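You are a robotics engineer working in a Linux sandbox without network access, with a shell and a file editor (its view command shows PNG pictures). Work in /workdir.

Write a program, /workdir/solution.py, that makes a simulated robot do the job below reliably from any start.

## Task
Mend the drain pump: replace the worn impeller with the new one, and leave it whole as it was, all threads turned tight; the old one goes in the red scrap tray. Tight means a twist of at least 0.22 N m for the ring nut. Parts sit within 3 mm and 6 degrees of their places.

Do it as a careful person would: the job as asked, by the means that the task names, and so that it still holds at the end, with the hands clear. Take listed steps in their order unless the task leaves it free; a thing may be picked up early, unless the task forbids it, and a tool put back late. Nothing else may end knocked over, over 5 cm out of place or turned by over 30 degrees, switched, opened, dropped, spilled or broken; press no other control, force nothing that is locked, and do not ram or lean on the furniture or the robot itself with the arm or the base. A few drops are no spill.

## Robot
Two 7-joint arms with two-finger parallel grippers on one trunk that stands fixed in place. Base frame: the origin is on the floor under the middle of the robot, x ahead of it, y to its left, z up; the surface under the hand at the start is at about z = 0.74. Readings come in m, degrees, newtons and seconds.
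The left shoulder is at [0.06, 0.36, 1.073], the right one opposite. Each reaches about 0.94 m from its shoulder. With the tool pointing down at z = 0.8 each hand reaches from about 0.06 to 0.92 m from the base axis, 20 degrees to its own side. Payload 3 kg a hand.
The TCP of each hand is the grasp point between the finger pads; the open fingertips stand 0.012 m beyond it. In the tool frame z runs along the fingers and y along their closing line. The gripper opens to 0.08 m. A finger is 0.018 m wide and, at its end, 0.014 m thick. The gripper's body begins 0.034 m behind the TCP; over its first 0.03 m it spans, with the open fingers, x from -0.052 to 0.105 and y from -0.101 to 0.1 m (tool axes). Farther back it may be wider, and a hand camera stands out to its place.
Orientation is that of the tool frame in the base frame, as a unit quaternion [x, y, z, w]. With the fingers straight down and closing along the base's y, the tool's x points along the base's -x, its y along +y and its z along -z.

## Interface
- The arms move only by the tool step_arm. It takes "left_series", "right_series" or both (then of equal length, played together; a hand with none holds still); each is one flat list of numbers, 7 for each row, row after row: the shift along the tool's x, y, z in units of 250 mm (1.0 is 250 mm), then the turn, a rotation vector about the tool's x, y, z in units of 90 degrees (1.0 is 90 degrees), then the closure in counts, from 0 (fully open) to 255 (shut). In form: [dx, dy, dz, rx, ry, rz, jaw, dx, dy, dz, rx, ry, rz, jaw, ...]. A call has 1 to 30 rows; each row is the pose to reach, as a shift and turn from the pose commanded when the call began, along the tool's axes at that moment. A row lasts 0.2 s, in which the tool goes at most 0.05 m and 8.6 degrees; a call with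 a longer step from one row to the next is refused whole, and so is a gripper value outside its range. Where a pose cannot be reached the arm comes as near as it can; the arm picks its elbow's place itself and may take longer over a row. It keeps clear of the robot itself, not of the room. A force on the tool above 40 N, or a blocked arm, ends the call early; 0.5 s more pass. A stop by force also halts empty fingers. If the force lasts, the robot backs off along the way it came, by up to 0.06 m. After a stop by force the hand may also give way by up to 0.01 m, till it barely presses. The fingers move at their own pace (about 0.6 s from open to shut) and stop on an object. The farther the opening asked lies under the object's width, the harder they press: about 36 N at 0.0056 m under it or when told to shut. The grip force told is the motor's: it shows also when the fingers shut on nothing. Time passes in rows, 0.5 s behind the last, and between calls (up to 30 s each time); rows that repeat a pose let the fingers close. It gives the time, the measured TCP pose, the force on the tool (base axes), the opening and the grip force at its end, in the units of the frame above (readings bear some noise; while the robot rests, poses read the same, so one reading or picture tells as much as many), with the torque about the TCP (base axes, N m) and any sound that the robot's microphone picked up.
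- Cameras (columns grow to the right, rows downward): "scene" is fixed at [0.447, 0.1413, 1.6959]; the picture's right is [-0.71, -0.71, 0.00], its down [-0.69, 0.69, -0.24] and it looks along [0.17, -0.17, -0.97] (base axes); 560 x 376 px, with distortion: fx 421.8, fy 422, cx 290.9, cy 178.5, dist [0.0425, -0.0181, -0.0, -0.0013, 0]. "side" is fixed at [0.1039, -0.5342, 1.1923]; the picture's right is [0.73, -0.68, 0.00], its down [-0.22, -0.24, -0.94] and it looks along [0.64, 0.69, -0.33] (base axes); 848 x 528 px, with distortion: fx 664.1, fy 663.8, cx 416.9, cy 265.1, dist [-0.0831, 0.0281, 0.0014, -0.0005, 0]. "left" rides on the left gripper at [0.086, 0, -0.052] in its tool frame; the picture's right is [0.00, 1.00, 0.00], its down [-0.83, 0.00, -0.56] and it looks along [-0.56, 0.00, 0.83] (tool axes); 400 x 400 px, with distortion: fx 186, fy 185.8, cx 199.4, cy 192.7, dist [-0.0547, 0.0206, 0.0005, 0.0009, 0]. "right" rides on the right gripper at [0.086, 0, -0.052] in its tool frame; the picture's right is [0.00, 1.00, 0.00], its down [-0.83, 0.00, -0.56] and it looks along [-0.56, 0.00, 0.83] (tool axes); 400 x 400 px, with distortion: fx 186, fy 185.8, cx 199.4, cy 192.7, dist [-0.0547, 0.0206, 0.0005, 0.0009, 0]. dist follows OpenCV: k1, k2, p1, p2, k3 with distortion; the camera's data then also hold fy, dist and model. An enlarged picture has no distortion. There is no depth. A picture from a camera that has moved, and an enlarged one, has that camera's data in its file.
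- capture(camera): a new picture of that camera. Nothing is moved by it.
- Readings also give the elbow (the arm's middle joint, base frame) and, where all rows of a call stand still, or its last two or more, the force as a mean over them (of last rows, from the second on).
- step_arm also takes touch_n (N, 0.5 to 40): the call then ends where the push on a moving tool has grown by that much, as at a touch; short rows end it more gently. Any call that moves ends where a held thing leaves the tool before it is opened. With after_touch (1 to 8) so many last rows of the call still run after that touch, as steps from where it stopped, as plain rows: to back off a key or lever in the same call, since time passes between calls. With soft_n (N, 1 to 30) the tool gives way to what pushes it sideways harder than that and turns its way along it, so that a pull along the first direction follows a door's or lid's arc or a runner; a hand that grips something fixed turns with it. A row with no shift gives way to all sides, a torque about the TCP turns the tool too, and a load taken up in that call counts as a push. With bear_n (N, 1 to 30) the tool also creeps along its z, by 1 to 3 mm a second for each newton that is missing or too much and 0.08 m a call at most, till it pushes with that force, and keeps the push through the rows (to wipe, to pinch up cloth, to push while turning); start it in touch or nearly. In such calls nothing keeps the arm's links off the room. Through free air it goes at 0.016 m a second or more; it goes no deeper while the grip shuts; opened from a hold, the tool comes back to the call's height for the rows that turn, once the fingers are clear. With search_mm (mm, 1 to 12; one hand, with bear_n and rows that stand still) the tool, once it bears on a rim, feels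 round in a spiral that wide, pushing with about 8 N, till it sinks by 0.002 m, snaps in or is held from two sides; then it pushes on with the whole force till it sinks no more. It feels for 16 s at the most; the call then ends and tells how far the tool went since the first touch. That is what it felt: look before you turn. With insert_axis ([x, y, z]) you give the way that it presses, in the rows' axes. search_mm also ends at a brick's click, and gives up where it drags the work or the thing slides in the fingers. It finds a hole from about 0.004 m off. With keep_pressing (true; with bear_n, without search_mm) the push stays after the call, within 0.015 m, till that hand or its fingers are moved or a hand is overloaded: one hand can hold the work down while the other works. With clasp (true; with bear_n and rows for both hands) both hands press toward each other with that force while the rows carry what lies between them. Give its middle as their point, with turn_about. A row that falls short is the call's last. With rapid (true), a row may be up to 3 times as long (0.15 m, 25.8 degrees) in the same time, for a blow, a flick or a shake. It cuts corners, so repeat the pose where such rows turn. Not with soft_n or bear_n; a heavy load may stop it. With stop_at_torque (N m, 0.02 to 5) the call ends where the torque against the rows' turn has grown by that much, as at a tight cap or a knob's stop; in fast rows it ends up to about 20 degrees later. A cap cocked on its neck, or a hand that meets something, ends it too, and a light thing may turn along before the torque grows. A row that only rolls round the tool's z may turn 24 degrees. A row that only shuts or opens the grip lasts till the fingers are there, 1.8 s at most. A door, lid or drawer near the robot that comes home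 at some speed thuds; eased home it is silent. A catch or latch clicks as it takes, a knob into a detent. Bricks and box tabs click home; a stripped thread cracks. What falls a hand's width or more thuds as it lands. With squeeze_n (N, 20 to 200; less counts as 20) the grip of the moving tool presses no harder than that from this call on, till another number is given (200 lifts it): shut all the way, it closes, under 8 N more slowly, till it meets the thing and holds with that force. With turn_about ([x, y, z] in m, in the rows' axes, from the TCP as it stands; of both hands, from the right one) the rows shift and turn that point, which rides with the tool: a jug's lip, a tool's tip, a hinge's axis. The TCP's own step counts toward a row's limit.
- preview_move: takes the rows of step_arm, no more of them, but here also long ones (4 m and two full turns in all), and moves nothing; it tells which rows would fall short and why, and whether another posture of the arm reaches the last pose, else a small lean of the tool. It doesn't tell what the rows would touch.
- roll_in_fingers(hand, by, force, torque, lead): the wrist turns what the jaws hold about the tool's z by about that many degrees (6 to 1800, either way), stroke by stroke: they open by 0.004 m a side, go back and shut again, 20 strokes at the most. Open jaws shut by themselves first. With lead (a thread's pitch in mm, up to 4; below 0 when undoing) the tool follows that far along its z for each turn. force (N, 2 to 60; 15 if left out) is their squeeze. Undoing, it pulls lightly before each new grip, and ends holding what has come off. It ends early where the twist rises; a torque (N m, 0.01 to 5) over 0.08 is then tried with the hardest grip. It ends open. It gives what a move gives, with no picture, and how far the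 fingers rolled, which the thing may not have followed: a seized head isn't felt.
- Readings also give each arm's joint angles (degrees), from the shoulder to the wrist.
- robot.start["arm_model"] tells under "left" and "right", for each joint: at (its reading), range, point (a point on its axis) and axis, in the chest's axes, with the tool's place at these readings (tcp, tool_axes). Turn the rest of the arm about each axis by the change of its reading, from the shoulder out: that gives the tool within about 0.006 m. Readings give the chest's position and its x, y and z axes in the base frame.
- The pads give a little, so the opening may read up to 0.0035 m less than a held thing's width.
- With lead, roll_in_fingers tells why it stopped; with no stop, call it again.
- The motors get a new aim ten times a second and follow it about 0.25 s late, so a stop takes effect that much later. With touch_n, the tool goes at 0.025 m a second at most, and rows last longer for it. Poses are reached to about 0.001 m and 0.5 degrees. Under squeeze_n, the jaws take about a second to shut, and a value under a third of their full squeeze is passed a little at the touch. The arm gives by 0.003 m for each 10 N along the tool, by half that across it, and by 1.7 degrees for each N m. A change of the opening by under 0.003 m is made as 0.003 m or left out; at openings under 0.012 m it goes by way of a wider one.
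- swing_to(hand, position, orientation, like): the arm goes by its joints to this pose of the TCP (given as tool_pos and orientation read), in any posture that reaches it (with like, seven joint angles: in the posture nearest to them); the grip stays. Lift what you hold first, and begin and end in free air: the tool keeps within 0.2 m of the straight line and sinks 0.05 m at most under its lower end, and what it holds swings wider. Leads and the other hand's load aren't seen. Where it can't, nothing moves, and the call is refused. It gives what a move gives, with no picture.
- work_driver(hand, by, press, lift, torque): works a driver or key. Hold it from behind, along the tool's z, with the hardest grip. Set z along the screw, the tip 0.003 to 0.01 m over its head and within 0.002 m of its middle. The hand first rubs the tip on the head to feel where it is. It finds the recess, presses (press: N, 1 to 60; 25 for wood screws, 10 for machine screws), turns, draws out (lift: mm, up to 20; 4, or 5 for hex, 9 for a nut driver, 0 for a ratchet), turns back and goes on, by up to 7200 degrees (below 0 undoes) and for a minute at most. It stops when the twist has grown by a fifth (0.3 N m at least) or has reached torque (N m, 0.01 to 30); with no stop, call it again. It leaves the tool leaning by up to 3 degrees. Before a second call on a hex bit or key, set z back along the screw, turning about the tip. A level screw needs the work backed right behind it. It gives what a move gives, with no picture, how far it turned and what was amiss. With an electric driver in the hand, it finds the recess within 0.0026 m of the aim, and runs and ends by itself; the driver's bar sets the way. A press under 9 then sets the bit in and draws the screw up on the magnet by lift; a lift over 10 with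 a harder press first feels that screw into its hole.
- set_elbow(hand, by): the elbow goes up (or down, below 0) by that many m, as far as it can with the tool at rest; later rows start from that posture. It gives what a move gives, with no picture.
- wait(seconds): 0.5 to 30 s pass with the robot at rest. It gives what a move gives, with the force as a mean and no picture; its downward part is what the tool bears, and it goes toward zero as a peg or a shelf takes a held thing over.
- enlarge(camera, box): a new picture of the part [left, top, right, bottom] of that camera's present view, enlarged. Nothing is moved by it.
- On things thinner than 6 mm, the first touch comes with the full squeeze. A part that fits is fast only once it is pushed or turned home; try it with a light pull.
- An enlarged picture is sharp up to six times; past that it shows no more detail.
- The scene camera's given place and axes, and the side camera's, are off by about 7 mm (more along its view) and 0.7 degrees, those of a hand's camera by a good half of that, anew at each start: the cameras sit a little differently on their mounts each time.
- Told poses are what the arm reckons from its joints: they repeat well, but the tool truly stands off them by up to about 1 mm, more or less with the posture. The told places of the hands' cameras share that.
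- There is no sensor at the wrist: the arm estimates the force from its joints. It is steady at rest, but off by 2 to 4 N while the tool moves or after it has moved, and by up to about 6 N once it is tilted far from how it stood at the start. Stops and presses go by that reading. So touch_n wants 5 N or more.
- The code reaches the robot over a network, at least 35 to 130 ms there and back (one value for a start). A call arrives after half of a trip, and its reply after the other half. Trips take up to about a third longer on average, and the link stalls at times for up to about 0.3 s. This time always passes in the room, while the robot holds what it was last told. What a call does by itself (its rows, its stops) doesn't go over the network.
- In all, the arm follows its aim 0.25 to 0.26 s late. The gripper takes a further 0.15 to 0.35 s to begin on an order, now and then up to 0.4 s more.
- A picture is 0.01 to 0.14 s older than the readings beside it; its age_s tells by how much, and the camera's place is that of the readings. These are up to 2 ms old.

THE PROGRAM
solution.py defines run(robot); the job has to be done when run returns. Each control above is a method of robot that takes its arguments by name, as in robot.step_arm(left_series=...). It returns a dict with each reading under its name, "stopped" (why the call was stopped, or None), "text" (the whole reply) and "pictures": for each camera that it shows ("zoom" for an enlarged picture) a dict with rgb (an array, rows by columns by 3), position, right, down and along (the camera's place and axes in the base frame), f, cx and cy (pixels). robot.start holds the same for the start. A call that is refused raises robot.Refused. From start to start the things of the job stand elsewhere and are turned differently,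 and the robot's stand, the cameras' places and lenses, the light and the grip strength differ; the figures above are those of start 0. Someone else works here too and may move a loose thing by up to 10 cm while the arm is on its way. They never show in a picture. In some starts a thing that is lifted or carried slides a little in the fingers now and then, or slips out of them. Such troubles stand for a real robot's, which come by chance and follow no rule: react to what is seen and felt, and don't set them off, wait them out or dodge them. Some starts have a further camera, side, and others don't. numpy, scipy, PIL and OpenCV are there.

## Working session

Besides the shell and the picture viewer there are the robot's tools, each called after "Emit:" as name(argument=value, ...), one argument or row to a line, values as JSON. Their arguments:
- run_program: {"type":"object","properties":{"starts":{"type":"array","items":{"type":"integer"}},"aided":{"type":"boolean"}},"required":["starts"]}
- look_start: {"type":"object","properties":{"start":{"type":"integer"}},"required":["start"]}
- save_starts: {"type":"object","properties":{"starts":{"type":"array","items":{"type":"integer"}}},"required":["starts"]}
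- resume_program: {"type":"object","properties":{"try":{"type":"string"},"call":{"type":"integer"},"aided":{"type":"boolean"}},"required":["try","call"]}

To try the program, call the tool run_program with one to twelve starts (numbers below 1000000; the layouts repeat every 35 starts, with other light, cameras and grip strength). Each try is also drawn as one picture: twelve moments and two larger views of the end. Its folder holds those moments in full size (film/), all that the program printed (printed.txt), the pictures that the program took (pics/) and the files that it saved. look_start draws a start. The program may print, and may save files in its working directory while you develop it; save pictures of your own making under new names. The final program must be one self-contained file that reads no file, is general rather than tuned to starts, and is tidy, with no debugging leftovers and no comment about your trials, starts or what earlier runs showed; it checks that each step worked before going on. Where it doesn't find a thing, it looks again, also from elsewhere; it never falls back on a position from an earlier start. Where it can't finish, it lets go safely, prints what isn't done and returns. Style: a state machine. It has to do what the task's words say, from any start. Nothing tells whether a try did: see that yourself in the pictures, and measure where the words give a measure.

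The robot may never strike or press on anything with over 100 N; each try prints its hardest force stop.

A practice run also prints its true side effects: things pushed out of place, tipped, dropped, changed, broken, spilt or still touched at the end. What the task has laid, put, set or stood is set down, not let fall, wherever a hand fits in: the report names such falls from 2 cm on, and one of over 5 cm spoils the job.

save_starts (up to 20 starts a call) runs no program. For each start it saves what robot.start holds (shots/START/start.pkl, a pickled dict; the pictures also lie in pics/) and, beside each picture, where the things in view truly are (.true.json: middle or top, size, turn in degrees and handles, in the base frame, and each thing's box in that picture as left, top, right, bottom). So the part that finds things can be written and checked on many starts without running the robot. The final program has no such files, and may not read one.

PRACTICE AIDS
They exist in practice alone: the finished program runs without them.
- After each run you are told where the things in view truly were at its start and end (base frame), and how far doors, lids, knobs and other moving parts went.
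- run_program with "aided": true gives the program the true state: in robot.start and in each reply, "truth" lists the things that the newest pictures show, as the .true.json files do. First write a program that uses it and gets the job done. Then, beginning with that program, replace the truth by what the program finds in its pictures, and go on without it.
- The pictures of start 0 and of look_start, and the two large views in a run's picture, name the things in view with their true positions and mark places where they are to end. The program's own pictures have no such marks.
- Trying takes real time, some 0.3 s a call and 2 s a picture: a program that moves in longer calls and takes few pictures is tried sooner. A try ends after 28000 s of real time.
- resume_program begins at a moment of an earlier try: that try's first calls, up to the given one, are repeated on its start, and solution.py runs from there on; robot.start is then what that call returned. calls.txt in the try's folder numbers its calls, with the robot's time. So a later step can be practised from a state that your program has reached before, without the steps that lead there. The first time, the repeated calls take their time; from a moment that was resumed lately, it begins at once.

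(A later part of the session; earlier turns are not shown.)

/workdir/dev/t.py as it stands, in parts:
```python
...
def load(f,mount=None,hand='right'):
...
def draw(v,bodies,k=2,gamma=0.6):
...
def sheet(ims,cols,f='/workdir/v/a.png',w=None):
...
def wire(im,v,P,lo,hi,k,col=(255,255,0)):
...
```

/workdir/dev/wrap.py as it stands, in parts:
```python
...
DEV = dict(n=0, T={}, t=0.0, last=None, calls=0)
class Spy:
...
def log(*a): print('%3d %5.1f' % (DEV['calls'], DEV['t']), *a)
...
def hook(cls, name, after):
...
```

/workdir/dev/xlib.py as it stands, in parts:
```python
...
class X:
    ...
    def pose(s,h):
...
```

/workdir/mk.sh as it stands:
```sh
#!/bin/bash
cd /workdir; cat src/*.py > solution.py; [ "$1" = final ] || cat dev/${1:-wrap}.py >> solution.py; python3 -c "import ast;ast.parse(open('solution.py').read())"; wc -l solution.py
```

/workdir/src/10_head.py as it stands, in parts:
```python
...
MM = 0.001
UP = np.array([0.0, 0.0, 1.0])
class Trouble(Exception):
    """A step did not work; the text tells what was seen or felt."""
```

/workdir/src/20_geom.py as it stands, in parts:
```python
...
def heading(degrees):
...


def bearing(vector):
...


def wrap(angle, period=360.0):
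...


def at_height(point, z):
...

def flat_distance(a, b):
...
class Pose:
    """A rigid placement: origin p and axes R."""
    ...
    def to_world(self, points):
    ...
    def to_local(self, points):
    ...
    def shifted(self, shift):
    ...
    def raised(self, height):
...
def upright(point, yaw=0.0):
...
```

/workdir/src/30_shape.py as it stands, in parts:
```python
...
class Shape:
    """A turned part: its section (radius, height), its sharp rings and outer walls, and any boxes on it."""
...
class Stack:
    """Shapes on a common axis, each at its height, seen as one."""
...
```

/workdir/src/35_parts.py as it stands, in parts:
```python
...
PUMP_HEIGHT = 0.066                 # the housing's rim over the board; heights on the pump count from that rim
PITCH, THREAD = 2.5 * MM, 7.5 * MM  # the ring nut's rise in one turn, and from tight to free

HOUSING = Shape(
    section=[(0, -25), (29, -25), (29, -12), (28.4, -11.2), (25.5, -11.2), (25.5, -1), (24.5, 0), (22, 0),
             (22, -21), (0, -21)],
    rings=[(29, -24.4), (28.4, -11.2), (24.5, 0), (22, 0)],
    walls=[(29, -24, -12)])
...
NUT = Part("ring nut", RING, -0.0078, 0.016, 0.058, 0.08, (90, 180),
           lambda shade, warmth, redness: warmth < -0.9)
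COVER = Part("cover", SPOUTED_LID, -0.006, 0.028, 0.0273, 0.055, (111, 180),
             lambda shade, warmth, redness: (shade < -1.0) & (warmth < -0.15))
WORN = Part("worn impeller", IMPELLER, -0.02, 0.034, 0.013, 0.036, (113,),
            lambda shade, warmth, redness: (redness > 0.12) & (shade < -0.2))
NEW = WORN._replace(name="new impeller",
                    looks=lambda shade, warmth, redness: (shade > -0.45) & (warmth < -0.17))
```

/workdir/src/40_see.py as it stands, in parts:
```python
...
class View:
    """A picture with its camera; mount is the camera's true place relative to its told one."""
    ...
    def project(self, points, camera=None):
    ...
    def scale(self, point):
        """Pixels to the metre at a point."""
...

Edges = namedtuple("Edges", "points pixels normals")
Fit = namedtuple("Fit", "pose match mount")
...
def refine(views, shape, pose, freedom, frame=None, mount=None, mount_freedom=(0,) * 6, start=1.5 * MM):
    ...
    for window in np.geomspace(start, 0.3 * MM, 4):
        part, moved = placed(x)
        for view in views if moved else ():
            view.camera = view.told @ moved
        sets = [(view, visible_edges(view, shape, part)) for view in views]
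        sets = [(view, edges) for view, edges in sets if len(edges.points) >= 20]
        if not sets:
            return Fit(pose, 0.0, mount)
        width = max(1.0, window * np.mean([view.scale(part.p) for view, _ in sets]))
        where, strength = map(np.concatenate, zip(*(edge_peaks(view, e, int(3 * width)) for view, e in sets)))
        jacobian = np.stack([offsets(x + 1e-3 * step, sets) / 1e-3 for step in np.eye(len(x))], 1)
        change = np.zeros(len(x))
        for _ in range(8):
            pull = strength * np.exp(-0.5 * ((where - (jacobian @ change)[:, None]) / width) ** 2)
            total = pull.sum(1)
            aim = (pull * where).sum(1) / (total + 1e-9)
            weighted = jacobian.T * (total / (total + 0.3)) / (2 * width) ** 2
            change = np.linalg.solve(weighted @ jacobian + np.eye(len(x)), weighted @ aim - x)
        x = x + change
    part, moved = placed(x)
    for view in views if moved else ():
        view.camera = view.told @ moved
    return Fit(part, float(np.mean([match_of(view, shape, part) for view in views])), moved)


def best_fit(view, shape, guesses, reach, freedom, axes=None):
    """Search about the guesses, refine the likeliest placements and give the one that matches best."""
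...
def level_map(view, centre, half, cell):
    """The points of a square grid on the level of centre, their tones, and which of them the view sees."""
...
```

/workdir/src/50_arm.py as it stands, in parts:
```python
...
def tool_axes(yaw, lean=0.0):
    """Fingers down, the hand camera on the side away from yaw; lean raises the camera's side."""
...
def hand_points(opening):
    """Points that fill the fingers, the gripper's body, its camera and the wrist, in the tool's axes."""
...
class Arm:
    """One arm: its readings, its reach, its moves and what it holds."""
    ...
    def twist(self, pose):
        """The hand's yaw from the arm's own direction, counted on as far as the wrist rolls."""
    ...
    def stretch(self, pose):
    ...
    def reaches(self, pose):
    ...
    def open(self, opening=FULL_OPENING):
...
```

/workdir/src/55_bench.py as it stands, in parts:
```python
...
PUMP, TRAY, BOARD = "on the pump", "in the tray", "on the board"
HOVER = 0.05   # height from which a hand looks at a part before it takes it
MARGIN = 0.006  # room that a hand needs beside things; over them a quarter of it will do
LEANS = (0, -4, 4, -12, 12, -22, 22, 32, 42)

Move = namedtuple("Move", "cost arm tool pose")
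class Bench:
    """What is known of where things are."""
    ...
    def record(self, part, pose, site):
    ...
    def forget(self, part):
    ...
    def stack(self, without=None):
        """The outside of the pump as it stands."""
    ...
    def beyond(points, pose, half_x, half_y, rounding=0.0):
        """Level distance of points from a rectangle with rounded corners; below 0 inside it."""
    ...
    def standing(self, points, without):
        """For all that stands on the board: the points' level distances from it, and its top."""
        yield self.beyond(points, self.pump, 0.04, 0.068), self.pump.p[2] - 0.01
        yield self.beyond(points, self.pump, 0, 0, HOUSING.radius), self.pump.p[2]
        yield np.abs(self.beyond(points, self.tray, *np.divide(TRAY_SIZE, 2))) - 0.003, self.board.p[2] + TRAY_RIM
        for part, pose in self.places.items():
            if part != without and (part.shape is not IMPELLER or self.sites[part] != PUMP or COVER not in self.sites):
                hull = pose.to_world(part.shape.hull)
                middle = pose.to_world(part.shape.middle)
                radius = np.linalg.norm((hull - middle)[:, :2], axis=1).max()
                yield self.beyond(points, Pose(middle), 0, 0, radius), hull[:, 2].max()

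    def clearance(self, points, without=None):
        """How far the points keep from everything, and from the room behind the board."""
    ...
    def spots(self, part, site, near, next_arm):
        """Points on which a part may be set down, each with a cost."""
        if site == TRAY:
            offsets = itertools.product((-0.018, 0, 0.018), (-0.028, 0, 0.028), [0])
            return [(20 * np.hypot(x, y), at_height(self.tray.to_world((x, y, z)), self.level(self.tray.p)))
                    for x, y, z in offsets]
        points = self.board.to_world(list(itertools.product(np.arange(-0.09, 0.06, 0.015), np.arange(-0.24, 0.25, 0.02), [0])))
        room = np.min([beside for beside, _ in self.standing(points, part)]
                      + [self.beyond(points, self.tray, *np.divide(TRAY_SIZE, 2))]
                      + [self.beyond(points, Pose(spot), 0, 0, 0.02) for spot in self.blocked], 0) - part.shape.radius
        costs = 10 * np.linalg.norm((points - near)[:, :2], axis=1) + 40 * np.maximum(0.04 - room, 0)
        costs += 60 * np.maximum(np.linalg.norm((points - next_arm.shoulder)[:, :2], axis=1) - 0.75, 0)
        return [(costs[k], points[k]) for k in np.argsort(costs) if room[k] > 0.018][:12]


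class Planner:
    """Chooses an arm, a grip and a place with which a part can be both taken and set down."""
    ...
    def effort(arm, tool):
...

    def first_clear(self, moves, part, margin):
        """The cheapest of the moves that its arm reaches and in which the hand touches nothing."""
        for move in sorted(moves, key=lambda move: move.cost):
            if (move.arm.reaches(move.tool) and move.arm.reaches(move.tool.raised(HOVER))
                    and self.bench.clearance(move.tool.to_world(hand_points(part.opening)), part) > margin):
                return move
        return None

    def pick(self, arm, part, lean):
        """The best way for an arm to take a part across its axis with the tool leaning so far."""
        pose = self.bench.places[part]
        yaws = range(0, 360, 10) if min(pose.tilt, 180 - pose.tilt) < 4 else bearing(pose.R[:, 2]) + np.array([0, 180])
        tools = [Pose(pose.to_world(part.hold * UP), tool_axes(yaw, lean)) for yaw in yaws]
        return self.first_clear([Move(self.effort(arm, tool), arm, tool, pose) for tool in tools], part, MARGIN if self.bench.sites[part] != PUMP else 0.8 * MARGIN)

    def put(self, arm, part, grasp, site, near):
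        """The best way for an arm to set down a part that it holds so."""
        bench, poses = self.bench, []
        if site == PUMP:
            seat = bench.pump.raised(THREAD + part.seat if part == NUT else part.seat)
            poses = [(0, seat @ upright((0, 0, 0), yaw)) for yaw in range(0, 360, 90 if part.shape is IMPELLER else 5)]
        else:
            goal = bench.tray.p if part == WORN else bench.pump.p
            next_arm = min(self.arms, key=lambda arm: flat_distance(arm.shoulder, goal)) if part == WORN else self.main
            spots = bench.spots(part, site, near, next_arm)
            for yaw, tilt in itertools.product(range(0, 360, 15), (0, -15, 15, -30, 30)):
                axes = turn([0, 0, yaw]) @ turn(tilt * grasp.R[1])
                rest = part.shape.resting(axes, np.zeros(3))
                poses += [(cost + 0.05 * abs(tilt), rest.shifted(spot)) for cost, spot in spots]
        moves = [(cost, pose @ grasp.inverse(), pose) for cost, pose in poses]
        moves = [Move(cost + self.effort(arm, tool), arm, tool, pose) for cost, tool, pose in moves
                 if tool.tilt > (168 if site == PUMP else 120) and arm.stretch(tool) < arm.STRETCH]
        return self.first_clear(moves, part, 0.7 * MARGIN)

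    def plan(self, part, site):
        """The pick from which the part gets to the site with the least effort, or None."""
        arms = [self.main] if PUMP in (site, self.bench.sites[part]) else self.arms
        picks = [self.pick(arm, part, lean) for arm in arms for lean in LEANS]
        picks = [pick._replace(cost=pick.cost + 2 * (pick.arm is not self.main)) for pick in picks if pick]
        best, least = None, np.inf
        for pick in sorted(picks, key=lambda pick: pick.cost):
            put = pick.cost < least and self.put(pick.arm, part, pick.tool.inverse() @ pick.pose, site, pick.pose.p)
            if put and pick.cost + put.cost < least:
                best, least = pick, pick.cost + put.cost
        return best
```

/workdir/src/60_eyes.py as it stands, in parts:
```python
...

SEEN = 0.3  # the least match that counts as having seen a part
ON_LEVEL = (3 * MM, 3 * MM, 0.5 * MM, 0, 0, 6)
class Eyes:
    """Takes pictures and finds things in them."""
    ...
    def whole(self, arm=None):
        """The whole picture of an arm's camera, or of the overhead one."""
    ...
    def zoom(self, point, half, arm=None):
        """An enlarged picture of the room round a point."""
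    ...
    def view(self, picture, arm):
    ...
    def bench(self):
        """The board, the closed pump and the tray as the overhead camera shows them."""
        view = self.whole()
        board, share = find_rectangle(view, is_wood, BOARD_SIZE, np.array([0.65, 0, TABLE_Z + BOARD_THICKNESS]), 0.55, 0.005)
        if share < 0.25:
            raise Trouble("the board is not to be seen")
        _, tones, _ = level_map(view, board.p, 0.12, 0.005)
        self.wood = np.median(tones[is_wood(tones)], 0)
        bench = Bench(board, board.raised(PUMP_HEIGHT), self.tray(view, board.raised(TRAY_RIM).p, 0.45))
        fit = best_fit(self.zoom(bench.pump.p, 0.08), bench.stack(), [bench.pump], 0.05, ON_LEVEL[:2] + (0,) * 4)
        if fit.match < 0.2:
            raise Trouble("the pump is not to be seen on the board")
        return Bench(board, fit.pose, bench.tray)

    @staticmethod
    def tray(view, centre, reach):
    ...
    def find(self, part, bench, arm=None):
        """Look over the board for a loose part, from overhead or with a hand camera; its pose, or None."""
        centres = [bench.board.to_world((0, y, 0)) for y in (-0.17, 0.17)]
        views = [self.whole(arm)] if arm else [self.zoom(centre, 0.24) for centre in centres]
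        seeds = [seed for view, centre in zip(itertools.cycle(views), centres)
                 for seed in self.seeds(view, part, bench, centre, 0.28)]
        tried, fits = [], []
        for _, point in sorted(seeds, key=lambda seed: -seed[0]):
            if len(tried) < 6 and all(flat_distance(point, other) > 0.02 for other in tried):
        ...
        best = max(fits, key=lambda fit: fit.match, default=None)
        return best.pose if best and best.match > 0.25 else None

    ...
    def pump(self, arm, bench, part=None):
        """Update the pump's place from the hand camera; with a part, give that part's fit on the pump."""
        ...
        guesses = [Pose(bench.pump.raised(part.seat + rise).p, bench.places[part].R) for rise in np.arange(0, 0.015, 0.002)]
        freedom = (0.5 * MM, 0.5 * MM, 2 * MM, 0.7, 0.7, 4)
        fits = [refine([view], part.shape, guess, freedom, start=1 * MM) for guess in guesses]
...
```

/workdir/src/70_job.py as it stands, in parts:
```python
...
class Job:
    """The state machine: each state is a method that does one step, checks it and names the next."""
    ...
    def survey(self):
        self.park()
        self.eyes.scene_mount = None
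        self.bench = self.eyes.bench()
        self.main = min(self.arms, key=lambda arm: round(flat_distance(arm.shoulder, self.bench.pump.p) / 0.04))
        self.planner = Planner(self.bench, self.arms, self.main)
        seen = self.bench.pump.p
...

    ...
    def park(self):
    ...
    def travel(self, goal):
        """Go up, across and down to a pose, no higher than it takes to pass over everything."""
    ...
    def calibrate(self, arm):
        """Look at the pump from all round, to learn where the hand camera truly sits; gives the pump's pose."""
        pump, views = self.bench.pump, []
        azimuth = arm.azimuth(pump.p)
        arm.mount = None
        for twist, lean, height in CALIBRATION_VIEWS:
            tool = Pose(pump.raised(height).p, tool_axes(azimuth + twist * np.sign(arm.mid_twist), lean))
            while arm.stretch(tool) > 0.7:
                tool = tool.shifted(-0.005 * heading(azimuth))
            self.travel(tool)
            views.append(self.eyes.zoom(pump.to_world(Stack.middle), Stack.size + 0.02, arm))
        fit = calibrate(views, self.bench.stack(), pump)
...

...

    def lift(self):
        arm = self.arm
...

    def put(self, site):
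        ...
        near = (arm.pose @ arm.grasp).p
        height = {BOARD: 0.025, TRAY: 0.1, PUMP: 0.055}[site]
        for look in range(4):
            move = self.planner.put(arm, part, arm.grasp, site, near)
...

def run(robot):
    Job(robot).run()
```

View /workdir/v/a.png

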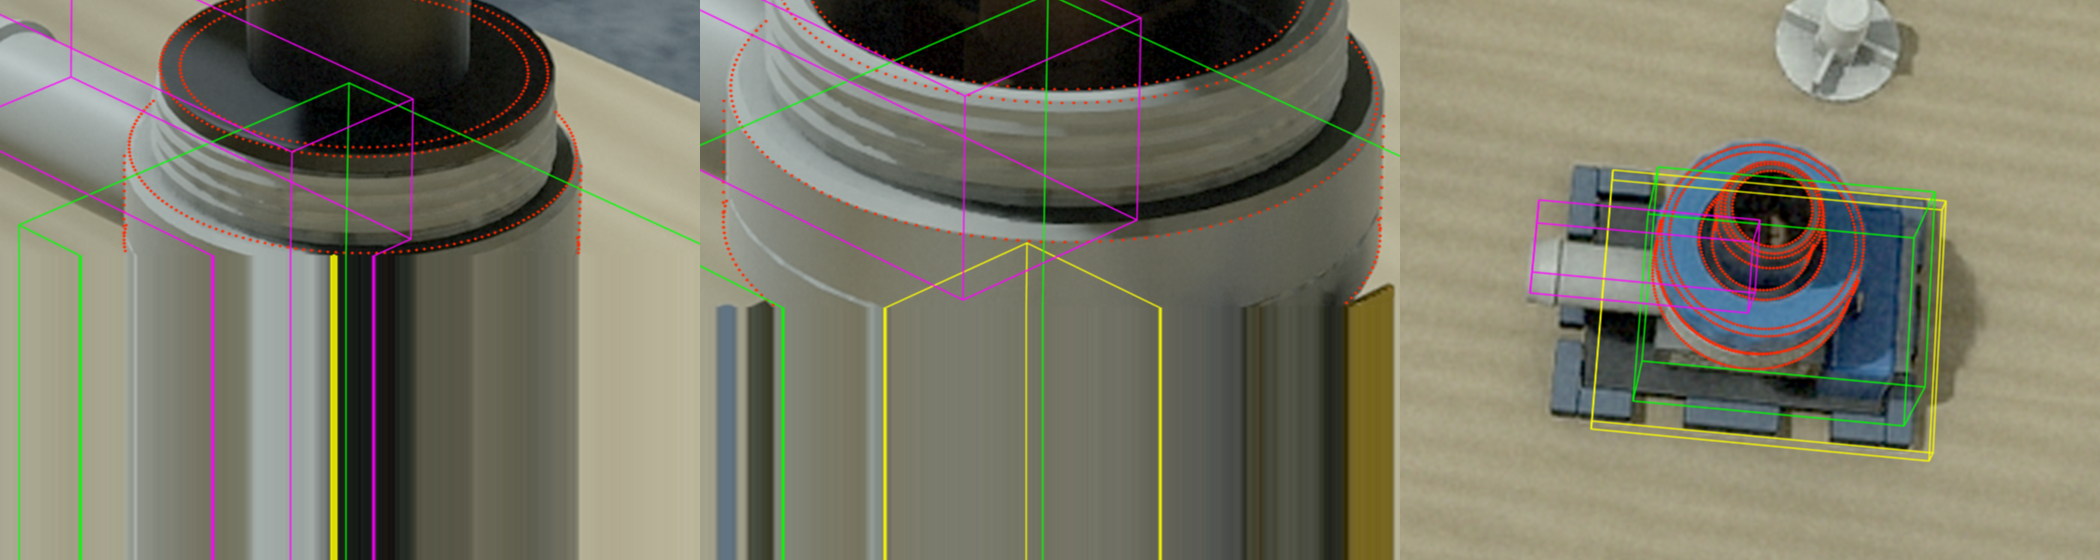

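```bash
cd /workdir; cat > dev/c4.py <<'E'
exec(open('/workdir/dev/t.py').read())
PUMP=Stack([(HOUSING,0),(COVER.shape,COVER.seat),(NUT.shape,NUT.seat)])
d='/workdir/runs/011_start19'
vs=[load(f'{d}/p{k}.pkl') for k in range(6)]
f=calibrate(vs,PUMP,Pose(at_height(vs[0].T['ring nut']['centre'],0.820))); P=f.pose.p
ims=[]
for v in (vs[1],vs[3],vs[2]):
    k=1.5; im=draw(v,[],k=k)
    wire(im,v,P,(-37,-56,-66),(37,56,-57),k); wire(im,v,P,(-24,-46,-66),(24,25,-26),k,(0,255,0)); wire(im,v,P,(-11,0,-28),(11,64,-8),k,(255,0,255)); ims.append(im)
st=pickle.load(open('/workdir/shots/0/start.pkl','rb')); v=View(st['pictures']['side']); P=np.array([.6446,-.0095,.82]); k=5
im=draw(v,[],k=k); wire(im,v,P,(-37,-56,-66),(37,56,-57),k); wire(im,v,P,(-24,-46,-66),(24,25,-26),k,(0,255,0)); wire(im,v,P,(-11,0,-28),(11,64,-8),k,(255,0,255))
c=((v.project(P-[0,0,.025])+.5)*k); ims.append(cv2.getRectSubPix(im,(600,600),tuple(map(float,c))))
sheet(ims,4,w=500)
E
python3 dev/c4.py
```

```text
(no output)
```

View /workdir/v/a.png

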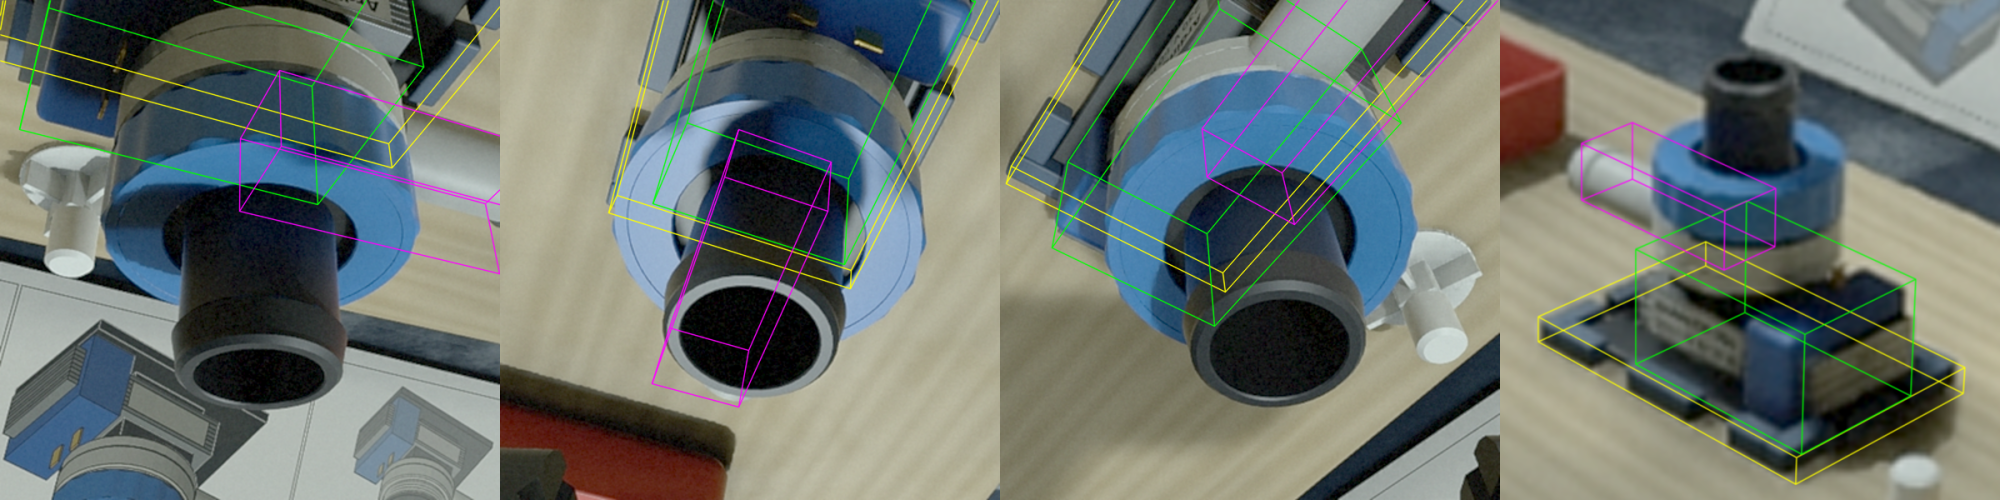

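```bash
cd /workdir; python3 - <<'E'
s=open('src/55_bench.py').read()
s=s.replace('''        yield self.beyond(points, self.pump, 0.04, 0.068), self.pump.p[2] - 0.01
''','''        for half_x, half_y, top in PUMP_BLOCKS:
            yield self.beyond(points, self.pump, half_x, half_y), self.pump.p[2] + top
''')
s=s.replace("LEANS = (0, -4, 4, -12, 12, -22, 22, 32, 42)","LEANS = (0, -4, 4, -8, 8, -12, 12, -16, 16, -20, 21, 27, 34, 42, 50)")
s=s.replace("range(0, 360, 10) if min(pose.tilt","range(0, 360, 5) if min(pose.tilt")
open('src/55_bench.py','w').write(s)
s=open('src/35_parts.py').read()
s=s.replace('''PITCH, THREAD''','''PUMP_BLOCKS = ((0.037, 0.057, -0.057), (0.024, 0.046, -0.027), (0.011, 0.064, -0.01))  # cleats, motor, outlet
PITCH, THREAD''')
open('src/35_parts.py','w').write(s)
E
cat > dev/r1.py <<'E'
import glob,pickle,sys,time,json
exec(''.join(open(f).read() for f in sorted(glob.glob('/workdir/src/*.py'))))
class R: start=pickle.load(open('/workdir/shots/0/start.pkl','rb'))
def setup(P):
    arms=[Arm(R,'right'),Arm(R,'left')]
    for a in arms: a.pose=a.home
    b=Bench(Pose(at_height(P,.754)),Pose(at_height(P,.82)),Pose(at_height(np.add(P[:2],[.02,.215]),.784)))
    for p in (NUT,COVER,WORN): b.forget(p)
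    return b,Planner(b,arms,min(arms,key=lambda arm: round(flat_distance(arm.shoulder,b.pump.p)/0.04)))
if __name__=='__main__':
  for s in range(35):
    T={t['name']:t for f in glob.glob(f'/workdir/shots/{s}/pics/*.true.json') for t in json.load(open(f))['things']}
    b,pl=setup(T['ring nut']['centre']); t=time.time()
    b.record(NEW,upright(at_height(T['new impeller']['centre'],.754),T['new impeller']['yaw']),BOARD)
    m=pl.plan(NEW,PUMP); k='direct'
    if not m: m=pl.plan(NEW,BOARD); k='relay'
    if not m or k=='relay' or m.tool.tilt<179: print(s,pl.main.side,k,m and '%s tilt %.0f twist %.0f clear %.1f stretch %.3f'%(m.arm.side,180-m.tool.tilt,m.arm.twist(m.tool),1e3*b.clearance(m.tool.to_world(hand_points(.036)),NEW),m.arm.stretch(m.tool)),'%.1fs'%(time.time()-t))
E
python3 dev/r1.py
```

```text
1 right relay None 0.4s
15 right direct right tilt 4 twist 39 clear 9.1 stretch 0.709 0.2s
16 left direct left tilt 8 twist -6 clear 25.3 stretch 0.705 0.1s
22 right relay None 0.4s
26 right direct right tilt 4 twist 10 clear 17.0 stretch 0.703 0.1s
27 left direct left tilt 4 twist 13 clear 7.3 stretch 0.710 0.2s
29 right relay right tilt 21 twist 131 clear 6.7 stretch 0.707 0.6s
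30 right relay left tilt 16 twist -49 clear 8.1 stretch 0.709 0.7s
32 right direct right tilt 4 twist 15 clear 6.4 stretch 0.701 0.1s
33 right direct right tilt 4 twist 16 clear 7.9 stretch 0.689 0.1s
```

```bash
cd /workdir; cat > dev/r2.py <<'E'
__name__='x'
exec(open('/workdir/dev/r1.py').read())
for s in (1,22,29,30):
    T={t['name']:t for f in glob.glob(f'/workdir/shots/{s}/pics/*.true.json') for t in json.load(open(f))['things']}
    b,pl=setup(T['ring nut']['centre']); N=at_height(T['new impeller']['centre'],.754); b.record(NEW,upright(N),BOARD)
    for dz,dx in ((0,0),(.003,0),(0,.004),(.003,.004)):
        L=[]
        for arm in pl.arms:
            for lean in range(-30,60,2):
                for yaw in range(0,360,5):
                    t=Pose(N+(.034+dz)*UP,tool_axes(yaw,lean)); t=t.shifted(t.R[:,0]*dx*-np.sign(lean))
                    if arm.reaches(t):
                        pts=t.to_world(hand_points(.036)); c=b.clearance(pts,NEW)
                        L.append((round(c*1e3,1),arm.side,lean,round(arm.twist(t))))
        L.sort(reverse=True); print(s,dz,dx,L[:2],[l for l in L if l[2]<0][:1])
E
python3 dev/r2.py
```

```text
1 0 0 [(np.float64(5.7), 'left', 14, -172), (np.float64(4.4), 'left', 16, -172)] [(np.float64(3.6), 'left', -24, -52)]
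1 0.003 0 [(np.float64(6.6), 'left', -24, -52), (np.float64(6.1), 'left', -26, -52)] [(np.float64(6.6), 'left', -24, -52)]
1 0 0.004 [(np.float64(4.1), 'left', 12, -172), (np.float64(3.2), 'left', 14, -172)] [(np.float64(2.8), 'left', -20, -47)]
1 0.003 0.004 [(np.float64(4.6), 'left', -24, -47), (np.float64(4.3), 'left', -26, -47)] [(np.float64(4.6), 'left', -24, -47)]
22 0 0 [(np.float64(1.6), 'right', -20, 28), (np.float64(1.5), 'right', -24, 28)] [(np.float64(1.6), 'right', -20, 28)]
22 0.003 0 [(np.float64(4.4), 'right', 30, 128), (np.float64(3.2), 'right', 32, 128)] [(np.float64(1.7), 'right', -18, 28)]
22 0 0.004 [(np.float64(-0.5), 'right', 26, 133), (np.float64(-0.6), 'right', 30, 128)] [(np.float64(-0.8), 'right', -18, 28)]
22 0.003 0.004 [(np.float64(3.8), 'right', 28, 128), (np.float64(2.4), 'right', 30, 128)] [(np.float64(0.1), 'right', -18, 33)]
29 0 0 [(np.float64(8.3), 'right', 18, 131), (np.float64(7.3), 'right', 20, 131)] [(np.float64(4.7), 'right', -16, 31)]
29 0.003 0 [(np.float64(10.3), 'right', 20, 126), (np.float64(9.2), 'right', 22, 126)] [(np.float64(4.7), 'right', -16, 31)]
29 0 0.004 [(np.float64(7.1), 'right', 18, 131), (np.float64(5.9), 'right', 20, 131)] [(np.float64(3.8), 'right', -12, 31)]
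29 0.003 0.004 [(np.float64(7.4), 'right', 16, 131), (np.float64(7.3), 'right', 18, 131)] [(np.float64(3.8), 'right', -12, 31)]
30 0 0 [(np.float64(10.7), 'left', 10, -154), (np.float64(10.7), 'left', 10, -159)] [(np.float64(9.4), 'left', -16, -54)]
30 0.003 0 [(np.float64(13.7), 'left', 10, -159), (np.float64(13.5), 'left', 10, -154)] [(np.float64(13.0), 'left', -18, -59)]
30 0 0.004 [(np.float64(12.2), 'left', 8, -159), (np.float64(10.1), 'left', 8, -164)] [(np.float64(9.9), 'left', -16, -54)]
30 0.003 0.004 [(np.float64(15.2), 'left', 8, -159), (np.float64(13.0), 'left', 10, -159)] [(np.float64(12.4), 'left', -14, -54)]
```

```bash
cd /workdir; cat > dev/r2.py <<'E'
__name__='x'
exec(open('/workdir/dev/r1.py').read())
def parts(b,pts):
    h=pts[:,2]+.0045; P=b.pump
    L=[('motor',b.beyond(pts,P.shifted([0,-.0105,0]),.024,.0355),P.p[2]-.027),('pipe',b.beyond(pts,P.shifted([0,.032,0]),.011,.032),P.p[2]-.01),('hous',b.beyond(pts,P,0,0,.029),P.p[2]),('board',-1,.754),('tray',b.beyond(pts,b.tray,.05,.06),.784)]
    l=b.board.to_local(pts)
    return sorted([(round(float(np.maximum(d,h-t).min())*1e3,1),n) for n,d,t in L]+[(round(float(((.155-l[:,0])*.87+l[:,2]*.5).min()*1e3),1),'leaf')])
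for s in (1,22,29):
    T={t['name']:t for f in glob.glob(f'/workdir/shots/{s}/pics/*.true.json') for t in json.load(open(f))['things']}
    b,pl=setup(T['ring nut']['centre']); N=at_height(T['new impeller']['centre'],.754); b.record(NEW,upright(N),BOARD)
    for dz,dx in ((0,0),(0,.004),(.002,.004)):
        L=[]
        for arm in pl.arms:
            for lean in range(-30,60,2):
                for yaw in range(0,360,4):
                    t=Pose(N+(.034+dz)*UP,tool_axes(yaw,lean)); t=t.shifted(t.R[:,0]*dx*np.sign(lean))
                    if arm.reaches(t):
                        c=parts(b,t.to_world(hand_points(.036)))
                        L.append((c[:2],arm.side,lean,round(arm.twist(t))))
        L.sort(reverse=True); print(s,dz,dx,L[:1],[l for l in L if l[2]*L[0][2]<0][:1])
E
python3 dev/r2.py
```

```text
1 0 0 [([(6.2, 'hous'), (6.5, 'pipe')], 'left', 14, -173)] [([(3.6, 'hous'), (5.0, 'pipe')], 'left', -24, -49)]
1 0 0.004 [([(5.5, 'pipe'), (7.2, 'hous')], 'left', 16, -173)] [([(4.8, 'hous'), (5.6, 'pipe')], 'left', -26, -53)]
1 0.002 0.004 [([(7.2, 'hous'), (7.5, 'pipe')], 'left', 16, -173)] [([(6.8, 'hous'), (7.6, 'pipe')], 'left', -26, -53)]
22 0 0 [([(6.4, 'hous'), (8.3, 'pipe')], 'right', -18, 26)] [([(3.6, 'motor'), (5.2, 'hous')], 'left', 32, -185)]
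22 0 0.004 [([(6.7, 'motor'), (8.6, 'pipe')], 'right', -20, 26)] [([(3.6, 'motor'), (4.8, 'pipe')], 'right', 34, 126)]
22 0.002 0.004 [([(7.6, 'motor'), (9.2, 'hous')], 'right', -20, 26)] [([(5.6, 'motor'), (6.8, 'pipe')], 'right', 34, 126)]
29 0 0 [([(10.4, 'pipe'), (11.7, 'motor')], 'right', -14, 25)] [([(10.1, 'hous'), (17.1, 'motor')], 'right', 20, 129)]
29 0 0.004 [([(12.4, 'hous'), (16.4, 'motor')], 'right', 22, 125)] [([(11.4, 'pipe'), (12.7, 'motor')], 'right', -14, 29)]
29 0.002 0.004 [([(13.4, 'pipe'), (13.8, 'hous')], 'right', -14, 29)] [([(12.4, 'hous'), (18.4, 'motor')], 'right', 22, 125)]
```

```bash
cd /workdir; python3 - <<'E'
def sub(f,a,b):
    s=open(f).read(); assert a in s,(f,a); open(f,'w').write(s.replace(a,b))
sub('src/35_parts.py','''PUMP_BLOCKS = ((0.037, 0.057, -0.057), (0.024, 0.046, -0.027), (0.011, 0.064, -0.01))  # cleats, motor, outlet
''','')
sub('src/35_parts.py','''
HOUSING = Shape(''','''# The cleats, the motor and the outlet: middle along the outlet, half width, half length, top.
PUMP_BLOCKS = ((0, 0.037, 0.057, -0.057), (-0.0105, 0.024, 0.0355, -0.027), (0.032, 0.011, 0.032, -0.01))

HOUSING = Shape(''')
f='src/55_bench.py'
sub(f,'''        for half_x, half_y, top in PUMP_BLOCKS:
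            yield self.beyond(points, self.pump, half_x, half_y), self.pump.p[2] + top''','''        for middle, half_x, half_y, top in PUMP_BLOCKS:
            yield self.beyond(points, self.pump @ Pose((0, middle, 0)), half_x, half_y), self.pump.p[2] + top''')
s=open(f).read()
a=s.index('    def first_clear'); b=s.index('    def put(')
s=s[:a]+'''    def cheapest(self, moves, part, margin):
        """The best of the moves that its arm reaches and in which the hand touches nothing; tight ones cost more."""
        best = None
        for move in sorted(moves, key=lambda move: move.cost):
            if best and move.cost > best.cost:
                break
            if move.arm.reaches(move.tool) and move.arm.reaches(move.tool.raised(HOVER)):
                room = self.bench.clearance(move.tool.to_world(hand_points(part.opening)), part)
                cost = move.cost + 400 * max(0.012 - room, 0)
                if room > margin and (not best or cost < best.cost):
                    best = move._replace(cost=cost)
        return best

    def pick(self, arm, part, lean):
        """The best way for an arm to take a part across its axis with the tool leaning so far."""
        pose = self.bench.places[part]
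        yaws = range(0, 360, 4) if min(pose.tilt, 180 - pose.tilt) < 4 else bearing(pose.R[:, 2]) + np.array([0, 180])
        tools = [Pose(pose.to_world(part.hold * UP), tool_axes(yaw, lean)) for yaw in yaws]
        moves = [Move(self.effort(arm, tool), arm, tool, pose) for tool in tools if arm.stretch(tool) < arm.STRETCH]
        return self.cheapest(moves, part, 0.8 * MARGIN)

'''+s[b:]
s=s.replace("return self.first_clear(moves, part, 0.7 * MARGIN)","return self.cheapest(moves, part, 0.7 * MARGIN)")
s=s.replace("LEANS = (0, -4, 4, -8, 8, -12, 12, -16, 16, -20, 21, 27, 34, 42, 50)","LEANS = (0, -4, 4, -8, 8, -12, 12, -15, 15, -18, 18, -22, 22, 27, 34, 42, 50)")
open(f,'w').write(s)
f='src/40_see.py'
sub(f,'''        width = max(1.0, window * np.mean([view.scale(part.p) for view, _ in sets]))
''','''        scale = np.mean([view.scale(part.p) for view, _ in sets])
        width = max(1.0, window * scale)
''')
sub(f,'''            weighted = jacobian.T * (total / (total + 0.3)) / (2 * width) ** 2
''','''            weights = total / (total + 0.3)
            weighted = jacobian.T * weights * len(sets) / (weights.sum() + 1e-9) / (EDGE_ERROR * scale) ** 2
''')
sub(f,'''Edges = namedtuple(''','''EDGE_ERROR = 0.07 * MM  # what is left of the errors of one picture's edges, all taken together

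Edges = namedtuple(''')
f='src/60_eyes.py'
sub(f,"freedom = (0.5 * MM, 0.5 * MM, 2 * MM, 0.7, 0.7, 4)","freedom = (0.15 * MM, 0.15 * MM, 2 * MM, 0.7, 0.7, 4)")
sub(f,'''        fit = best_fit(self.zoom(bench.pump.p, 0.08), bench.stack(), [bench.pump], 0.05, ON_LEVEL[:2] + (0,) * 4)
        if fit.match < 0.2:
            raise Trouble("the pump is not to be seen on the board")
        return Bench(board, fit.pose, bench.tray)
''','''        view = self.zoom(bench.pump.p, 0.08)
        fit = best_fit(view, bench.stack(), [bench.pump], 0.05, ON_LEVEL[:2] + (0,) * 4)
        if fit.match < 0.2:
            raise Trouble("the pump is not to be seen on the board")
        outlet, coil = (level_map(view, fit.pose.to_world((0, y, -0.02)), 0.005, MM)[1] for y in (0.042, -0.042))
        flipped = outlet[..., 1].mean() < coil[..., 1].mean()
        return Bench(board, fit.pose @ upright((0, 0, 0), 180 * flipped), bench.tray)
''')
sub(f,'SEEN = 0.3 ','SEEN = 0.38 ')
sub(f,"best.match > 0.25 else None","best.match > 0.36 else None")
f='src/70_job.py'
sub(f,'''        height = {BOARD: 0.025, TRAY: 0.1, PUMP: 0.055}[site]
''','''        height = {BOARD: 0.025, TRAY: 0.045, PUMP: 0.055}[site]
        if site == TRAY:
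            self.look_at_tray()
''')
sub(f,'''            if site == TRAY:
                bench.tray = self.eyes.tray(self.eyes.whole(arm), bench.tray.p, 0.18)
''','')
sub(f,'''    def lift(self):''','''    def viewpoint(self, point, twist, lean):
        """A pose of the hand at a point, or as much short of it as the arm needs."""
        azimuth = self.arm.azimuth(point)
        tool = Pose(point, tool_axes(azimuth + twist, lean))
        while self.arm.stretch(tool) > 0.7:
            tool = tool.shifted(-0.005 * heading(azimuth))
        return tool

    def look_at_tray(self):
        self.travel(self.viewpoint(self.bench.tray.raised(0.1).p, 0, -18))
        self.bench.tray = self.eyes.tray(self.eyes.whole(self.arm), self.bench.tray.p, 0.18)

    def lift(self):''')
sub(f,'''        azimuth = arm.azimuth(pump.p)
''','')
sub(f,'''            tool = Pose(pump.raised(height).p, tool_axes(azimuth + twist * np.sign(arm.mid_twist), lean))
            while arm.stretch(tool) > 0.7:
                tool = tool.shifted(-0.005 * heading(azimuth))
            self.travel(tool)
''','''            self.travel(self.viewpoint(pump.raised(height).p, twist * np.sign(arm.mid_twist), lean))
''')
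sub(f,'''        self.park()
        self.bench.forget(WORN)
        self.find(WORN)
        return "done" if self.bench.sites[WORN] == TRAY else "scrap_worn"
''','''        self.park()
        return "done"
''')
f='dev/wrap.py'
sub(f,'''def run(robot):
    try:
        Job(Spy(robot)).run()
    except Exception:
        print(traceback.format_exc()[-900:])
    for i in range(12): print('.')
''','''hook(Eyes, 'tray', lambda r, *a: log('tray', (r.p - DEV['T'].get('red scrap tray', {'centre': r.p})['centre'])[:2] * 1e3, '%.0f' % r.yaw)); Eyes.tray = staticmethod(Eyes.tray)
hook(Eyes, 'bench', lambda r, s: log('bench', r.board.p * 1e3, r.board.yaw, r.pump.yaw))
_print = print
LOG = open('log.txt', 'w', buffering=1)
def print(*a):
    _print(*a, file=LOG); DEV['line'] = ' '.join(map(str, a)); DEV['trouble'] = DEV.get('trouble', 0) + DEV['line'].startswith('Trying')
def run(robot):
    try:
        Job(Spy(robot)).run()
    except Exception:
        print(traceback.format_exc()[-900:])
    _print(DEV['trouble'], 'troubles;', DEV['line'][:60] if 'Error' not in DEV['line'] else DEV['line'][-400:])
''')
E
sed -i 's/self.pump = \(.*\)XX//' src/55_bench.py; ./mk.sh; python3 dev/r1.py; python3 dev/c1.py | grep -v board | cut -c1-200
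```

```text
1351 solution.py
1 right relay left tilt 15 twist -173 clear 5.5 stretch 0.707 0.4s
15 right direct right tilt 4 twist 42 clear 12.9 stretch 0.710 0.3s
16 left direct left tilt 8 twist -5 clear 25.3 stretch 0.705 0.1s
22 right relay right tilt 18 twist 26 clear 6.4 stretch 0.713 0.5s
26 right direct right tilt 4 twist 10 clear 25.9 stretch 0.703 0.1s
27 left direct left tilt 4 twist 20 clear 17.1 stretch 0.711 0.3s
29 right direct right tilt 12 twist 21 clear 10.0 stretch 0.712 0.2s
30 right relay left tilt 15 twist -47 clear 8.1 stretch 0.709 0.9s
32 right direct right tilt 4 twist -22 clear 14.1 stretch 0.702 0.2s
33 right direct right tilt 4 twist 26 clear 15.4 stretch 0.689 0.2s
1_start1 | [ 0.4 -0.7 -0.2] 0.68 [ 1.3 -5.3 -5.2] [-0.8 -0.4  0.3] | [ 0.4 -0.7 -0.3] 0.68 [ 0.8 -5.2 -5.1] [-0.7 -0.2  0.2] | [ 0.4 -0.7 -0.3] 0.68 [ 1.2 -5.3 -5.1] [-0.7 -0.4  0.3] 2.6s
_start13 | [-0.4 -0.6 -0.4] 0.72 [ 1.9 -5.3 -0.1] [-0.  -0.   0.3] | [-0.3 -0.6 -0.5] 0.72 [ 1.5 -5.1 -0. ] [0.1 0.1 0.3] | [-0.4 -0.6 -0.4] 0.71 [ 2.  -5.3 -0. ] [-0.  -0.1  0.4] 2.4s
_start16 | [0.7 0.2 0.2] 0.67 [0.9 1.4 0. ] [ 0.4 -0.3 -0.2] | [0.5 0.2 0.6] 0.73 [ 0.5  0.4 -0.2] [-0.1 -0.1 -0.2] | [0.6 0.2 0.3] 0.67 [ 0.9  1.7 -0.1] [ 0.5 -0.3 -0.1] 2.6s
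_start19 | [ 0.2 -1.  -0.9] 0.70 [-1.   0.2  0.8] [-0.4 -0.6 -0.1] | [ 0.2 -1.  -0.8] 0.70 [-1.4  0.2  0.8] [-0.4 -0.4 -0.1] | [ 0.2 -1.  -0.8] 0.70 [-1.   0.2  0.8] [-0.4 -0.5 -0.1] 2.5s
_start24 | [ 0.1  0.6 -0.3] 0.72 [ 1.4 -2.3 -2.3] [-0.2 -0.1  0.4] | [ 0.1  0.6 -0.2] 0.72 [ 0.9 -2.4 -2.4] [-0.3  0.   0.3] | [ 0.1  0.6 -0.3] 0.72 [ 1.3 -2.3 -2.3] [-0.2 -0.1  0.4] 2.6s
_start26 | [ 0.5 -0.2 -0.3] 0.62 [ 2.9 -0.6 -3.7] [-0.5 -0.1 -0.3] | [ 0.4 -0.2 -0. ] 0.61 [ 3.  -0.6 -3.8] [-0.5 -0.1 -0.3] | [ 0.5 -0.2 -0.1] 0.61 [ 2.9 -0.4 -3.8] [-0.4 -0.1 -0.3] 2.4s
_start29 | [0.4 0.3 0.2] 0.61 [ 0.7 -2.  -0.9] [-0.  -0.1 -0.2] | [0.4 0.3 0.3] 0.61 [ 0.5 -2.4 -0.8] [-0.2 -0.  -0.2] | [0.4 0.3 0.2] 0.60 [ 0.6 -1.9 -0.8] [ 0.  -0.1 -0.2] 2.3s
1_start3 | [-0.1 -0.3 -0.2] 0.68 [-2.7 -0.9  2. ] [-0.4 -0.1  0.7] | [-0.1 -0.4 -0.1] 0.67 [-3.1 -0.9  2.1] [-0.5 -0.   0.6] | [-0.1 -0.4 -0.2] 0.68 [-2.9 -0.8  2. ] [-0.4 -0.1  0.6] 2.5s
1_start6 | [-0.3  0.6  0.5] 0.72 [-0.4  2.1  2.6] [-0.  -0.2  0.3] | [-0.4  0.6  0.8] 0.72 [-0.5  2.   2.4] [-0.1 -0.2  0.3] | [-0.4  0.6  0.6] 0.72 [-0.4  2.2  2.5] [ 0.  -0.2  0.3] 2.7s
1_start8 | [-1.1 -0.3 -0.2] 0.70 [-1.4  3.2 -1.1] [-0.4 -0.1  0.2] | [-1.  -0.2 -0.3] 0.71 [-1.4  3.1 -0.8] [-0.5 -0.   0.3] | [-1.  -0.2 -0.3] 0.72 [-1.3  3.1 -0.9] [-0.4 -0.1  0.3] 2.4s
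```

```bash
cd /workdir; python3 - <<'E'
def sub(f,a,b):
    s=open(f).read(); assert a in s,(f,a); open(f,'w').write(s.replace(a,b))
sub('src/55_bench.py',"if put and pick.cost + put.cost < least:","if put and pick.cost + put.cost < least and (site != PUMP or put.tool.tilt > 171):")
E
./mk.sh
```

```text
1351 solution.py
```

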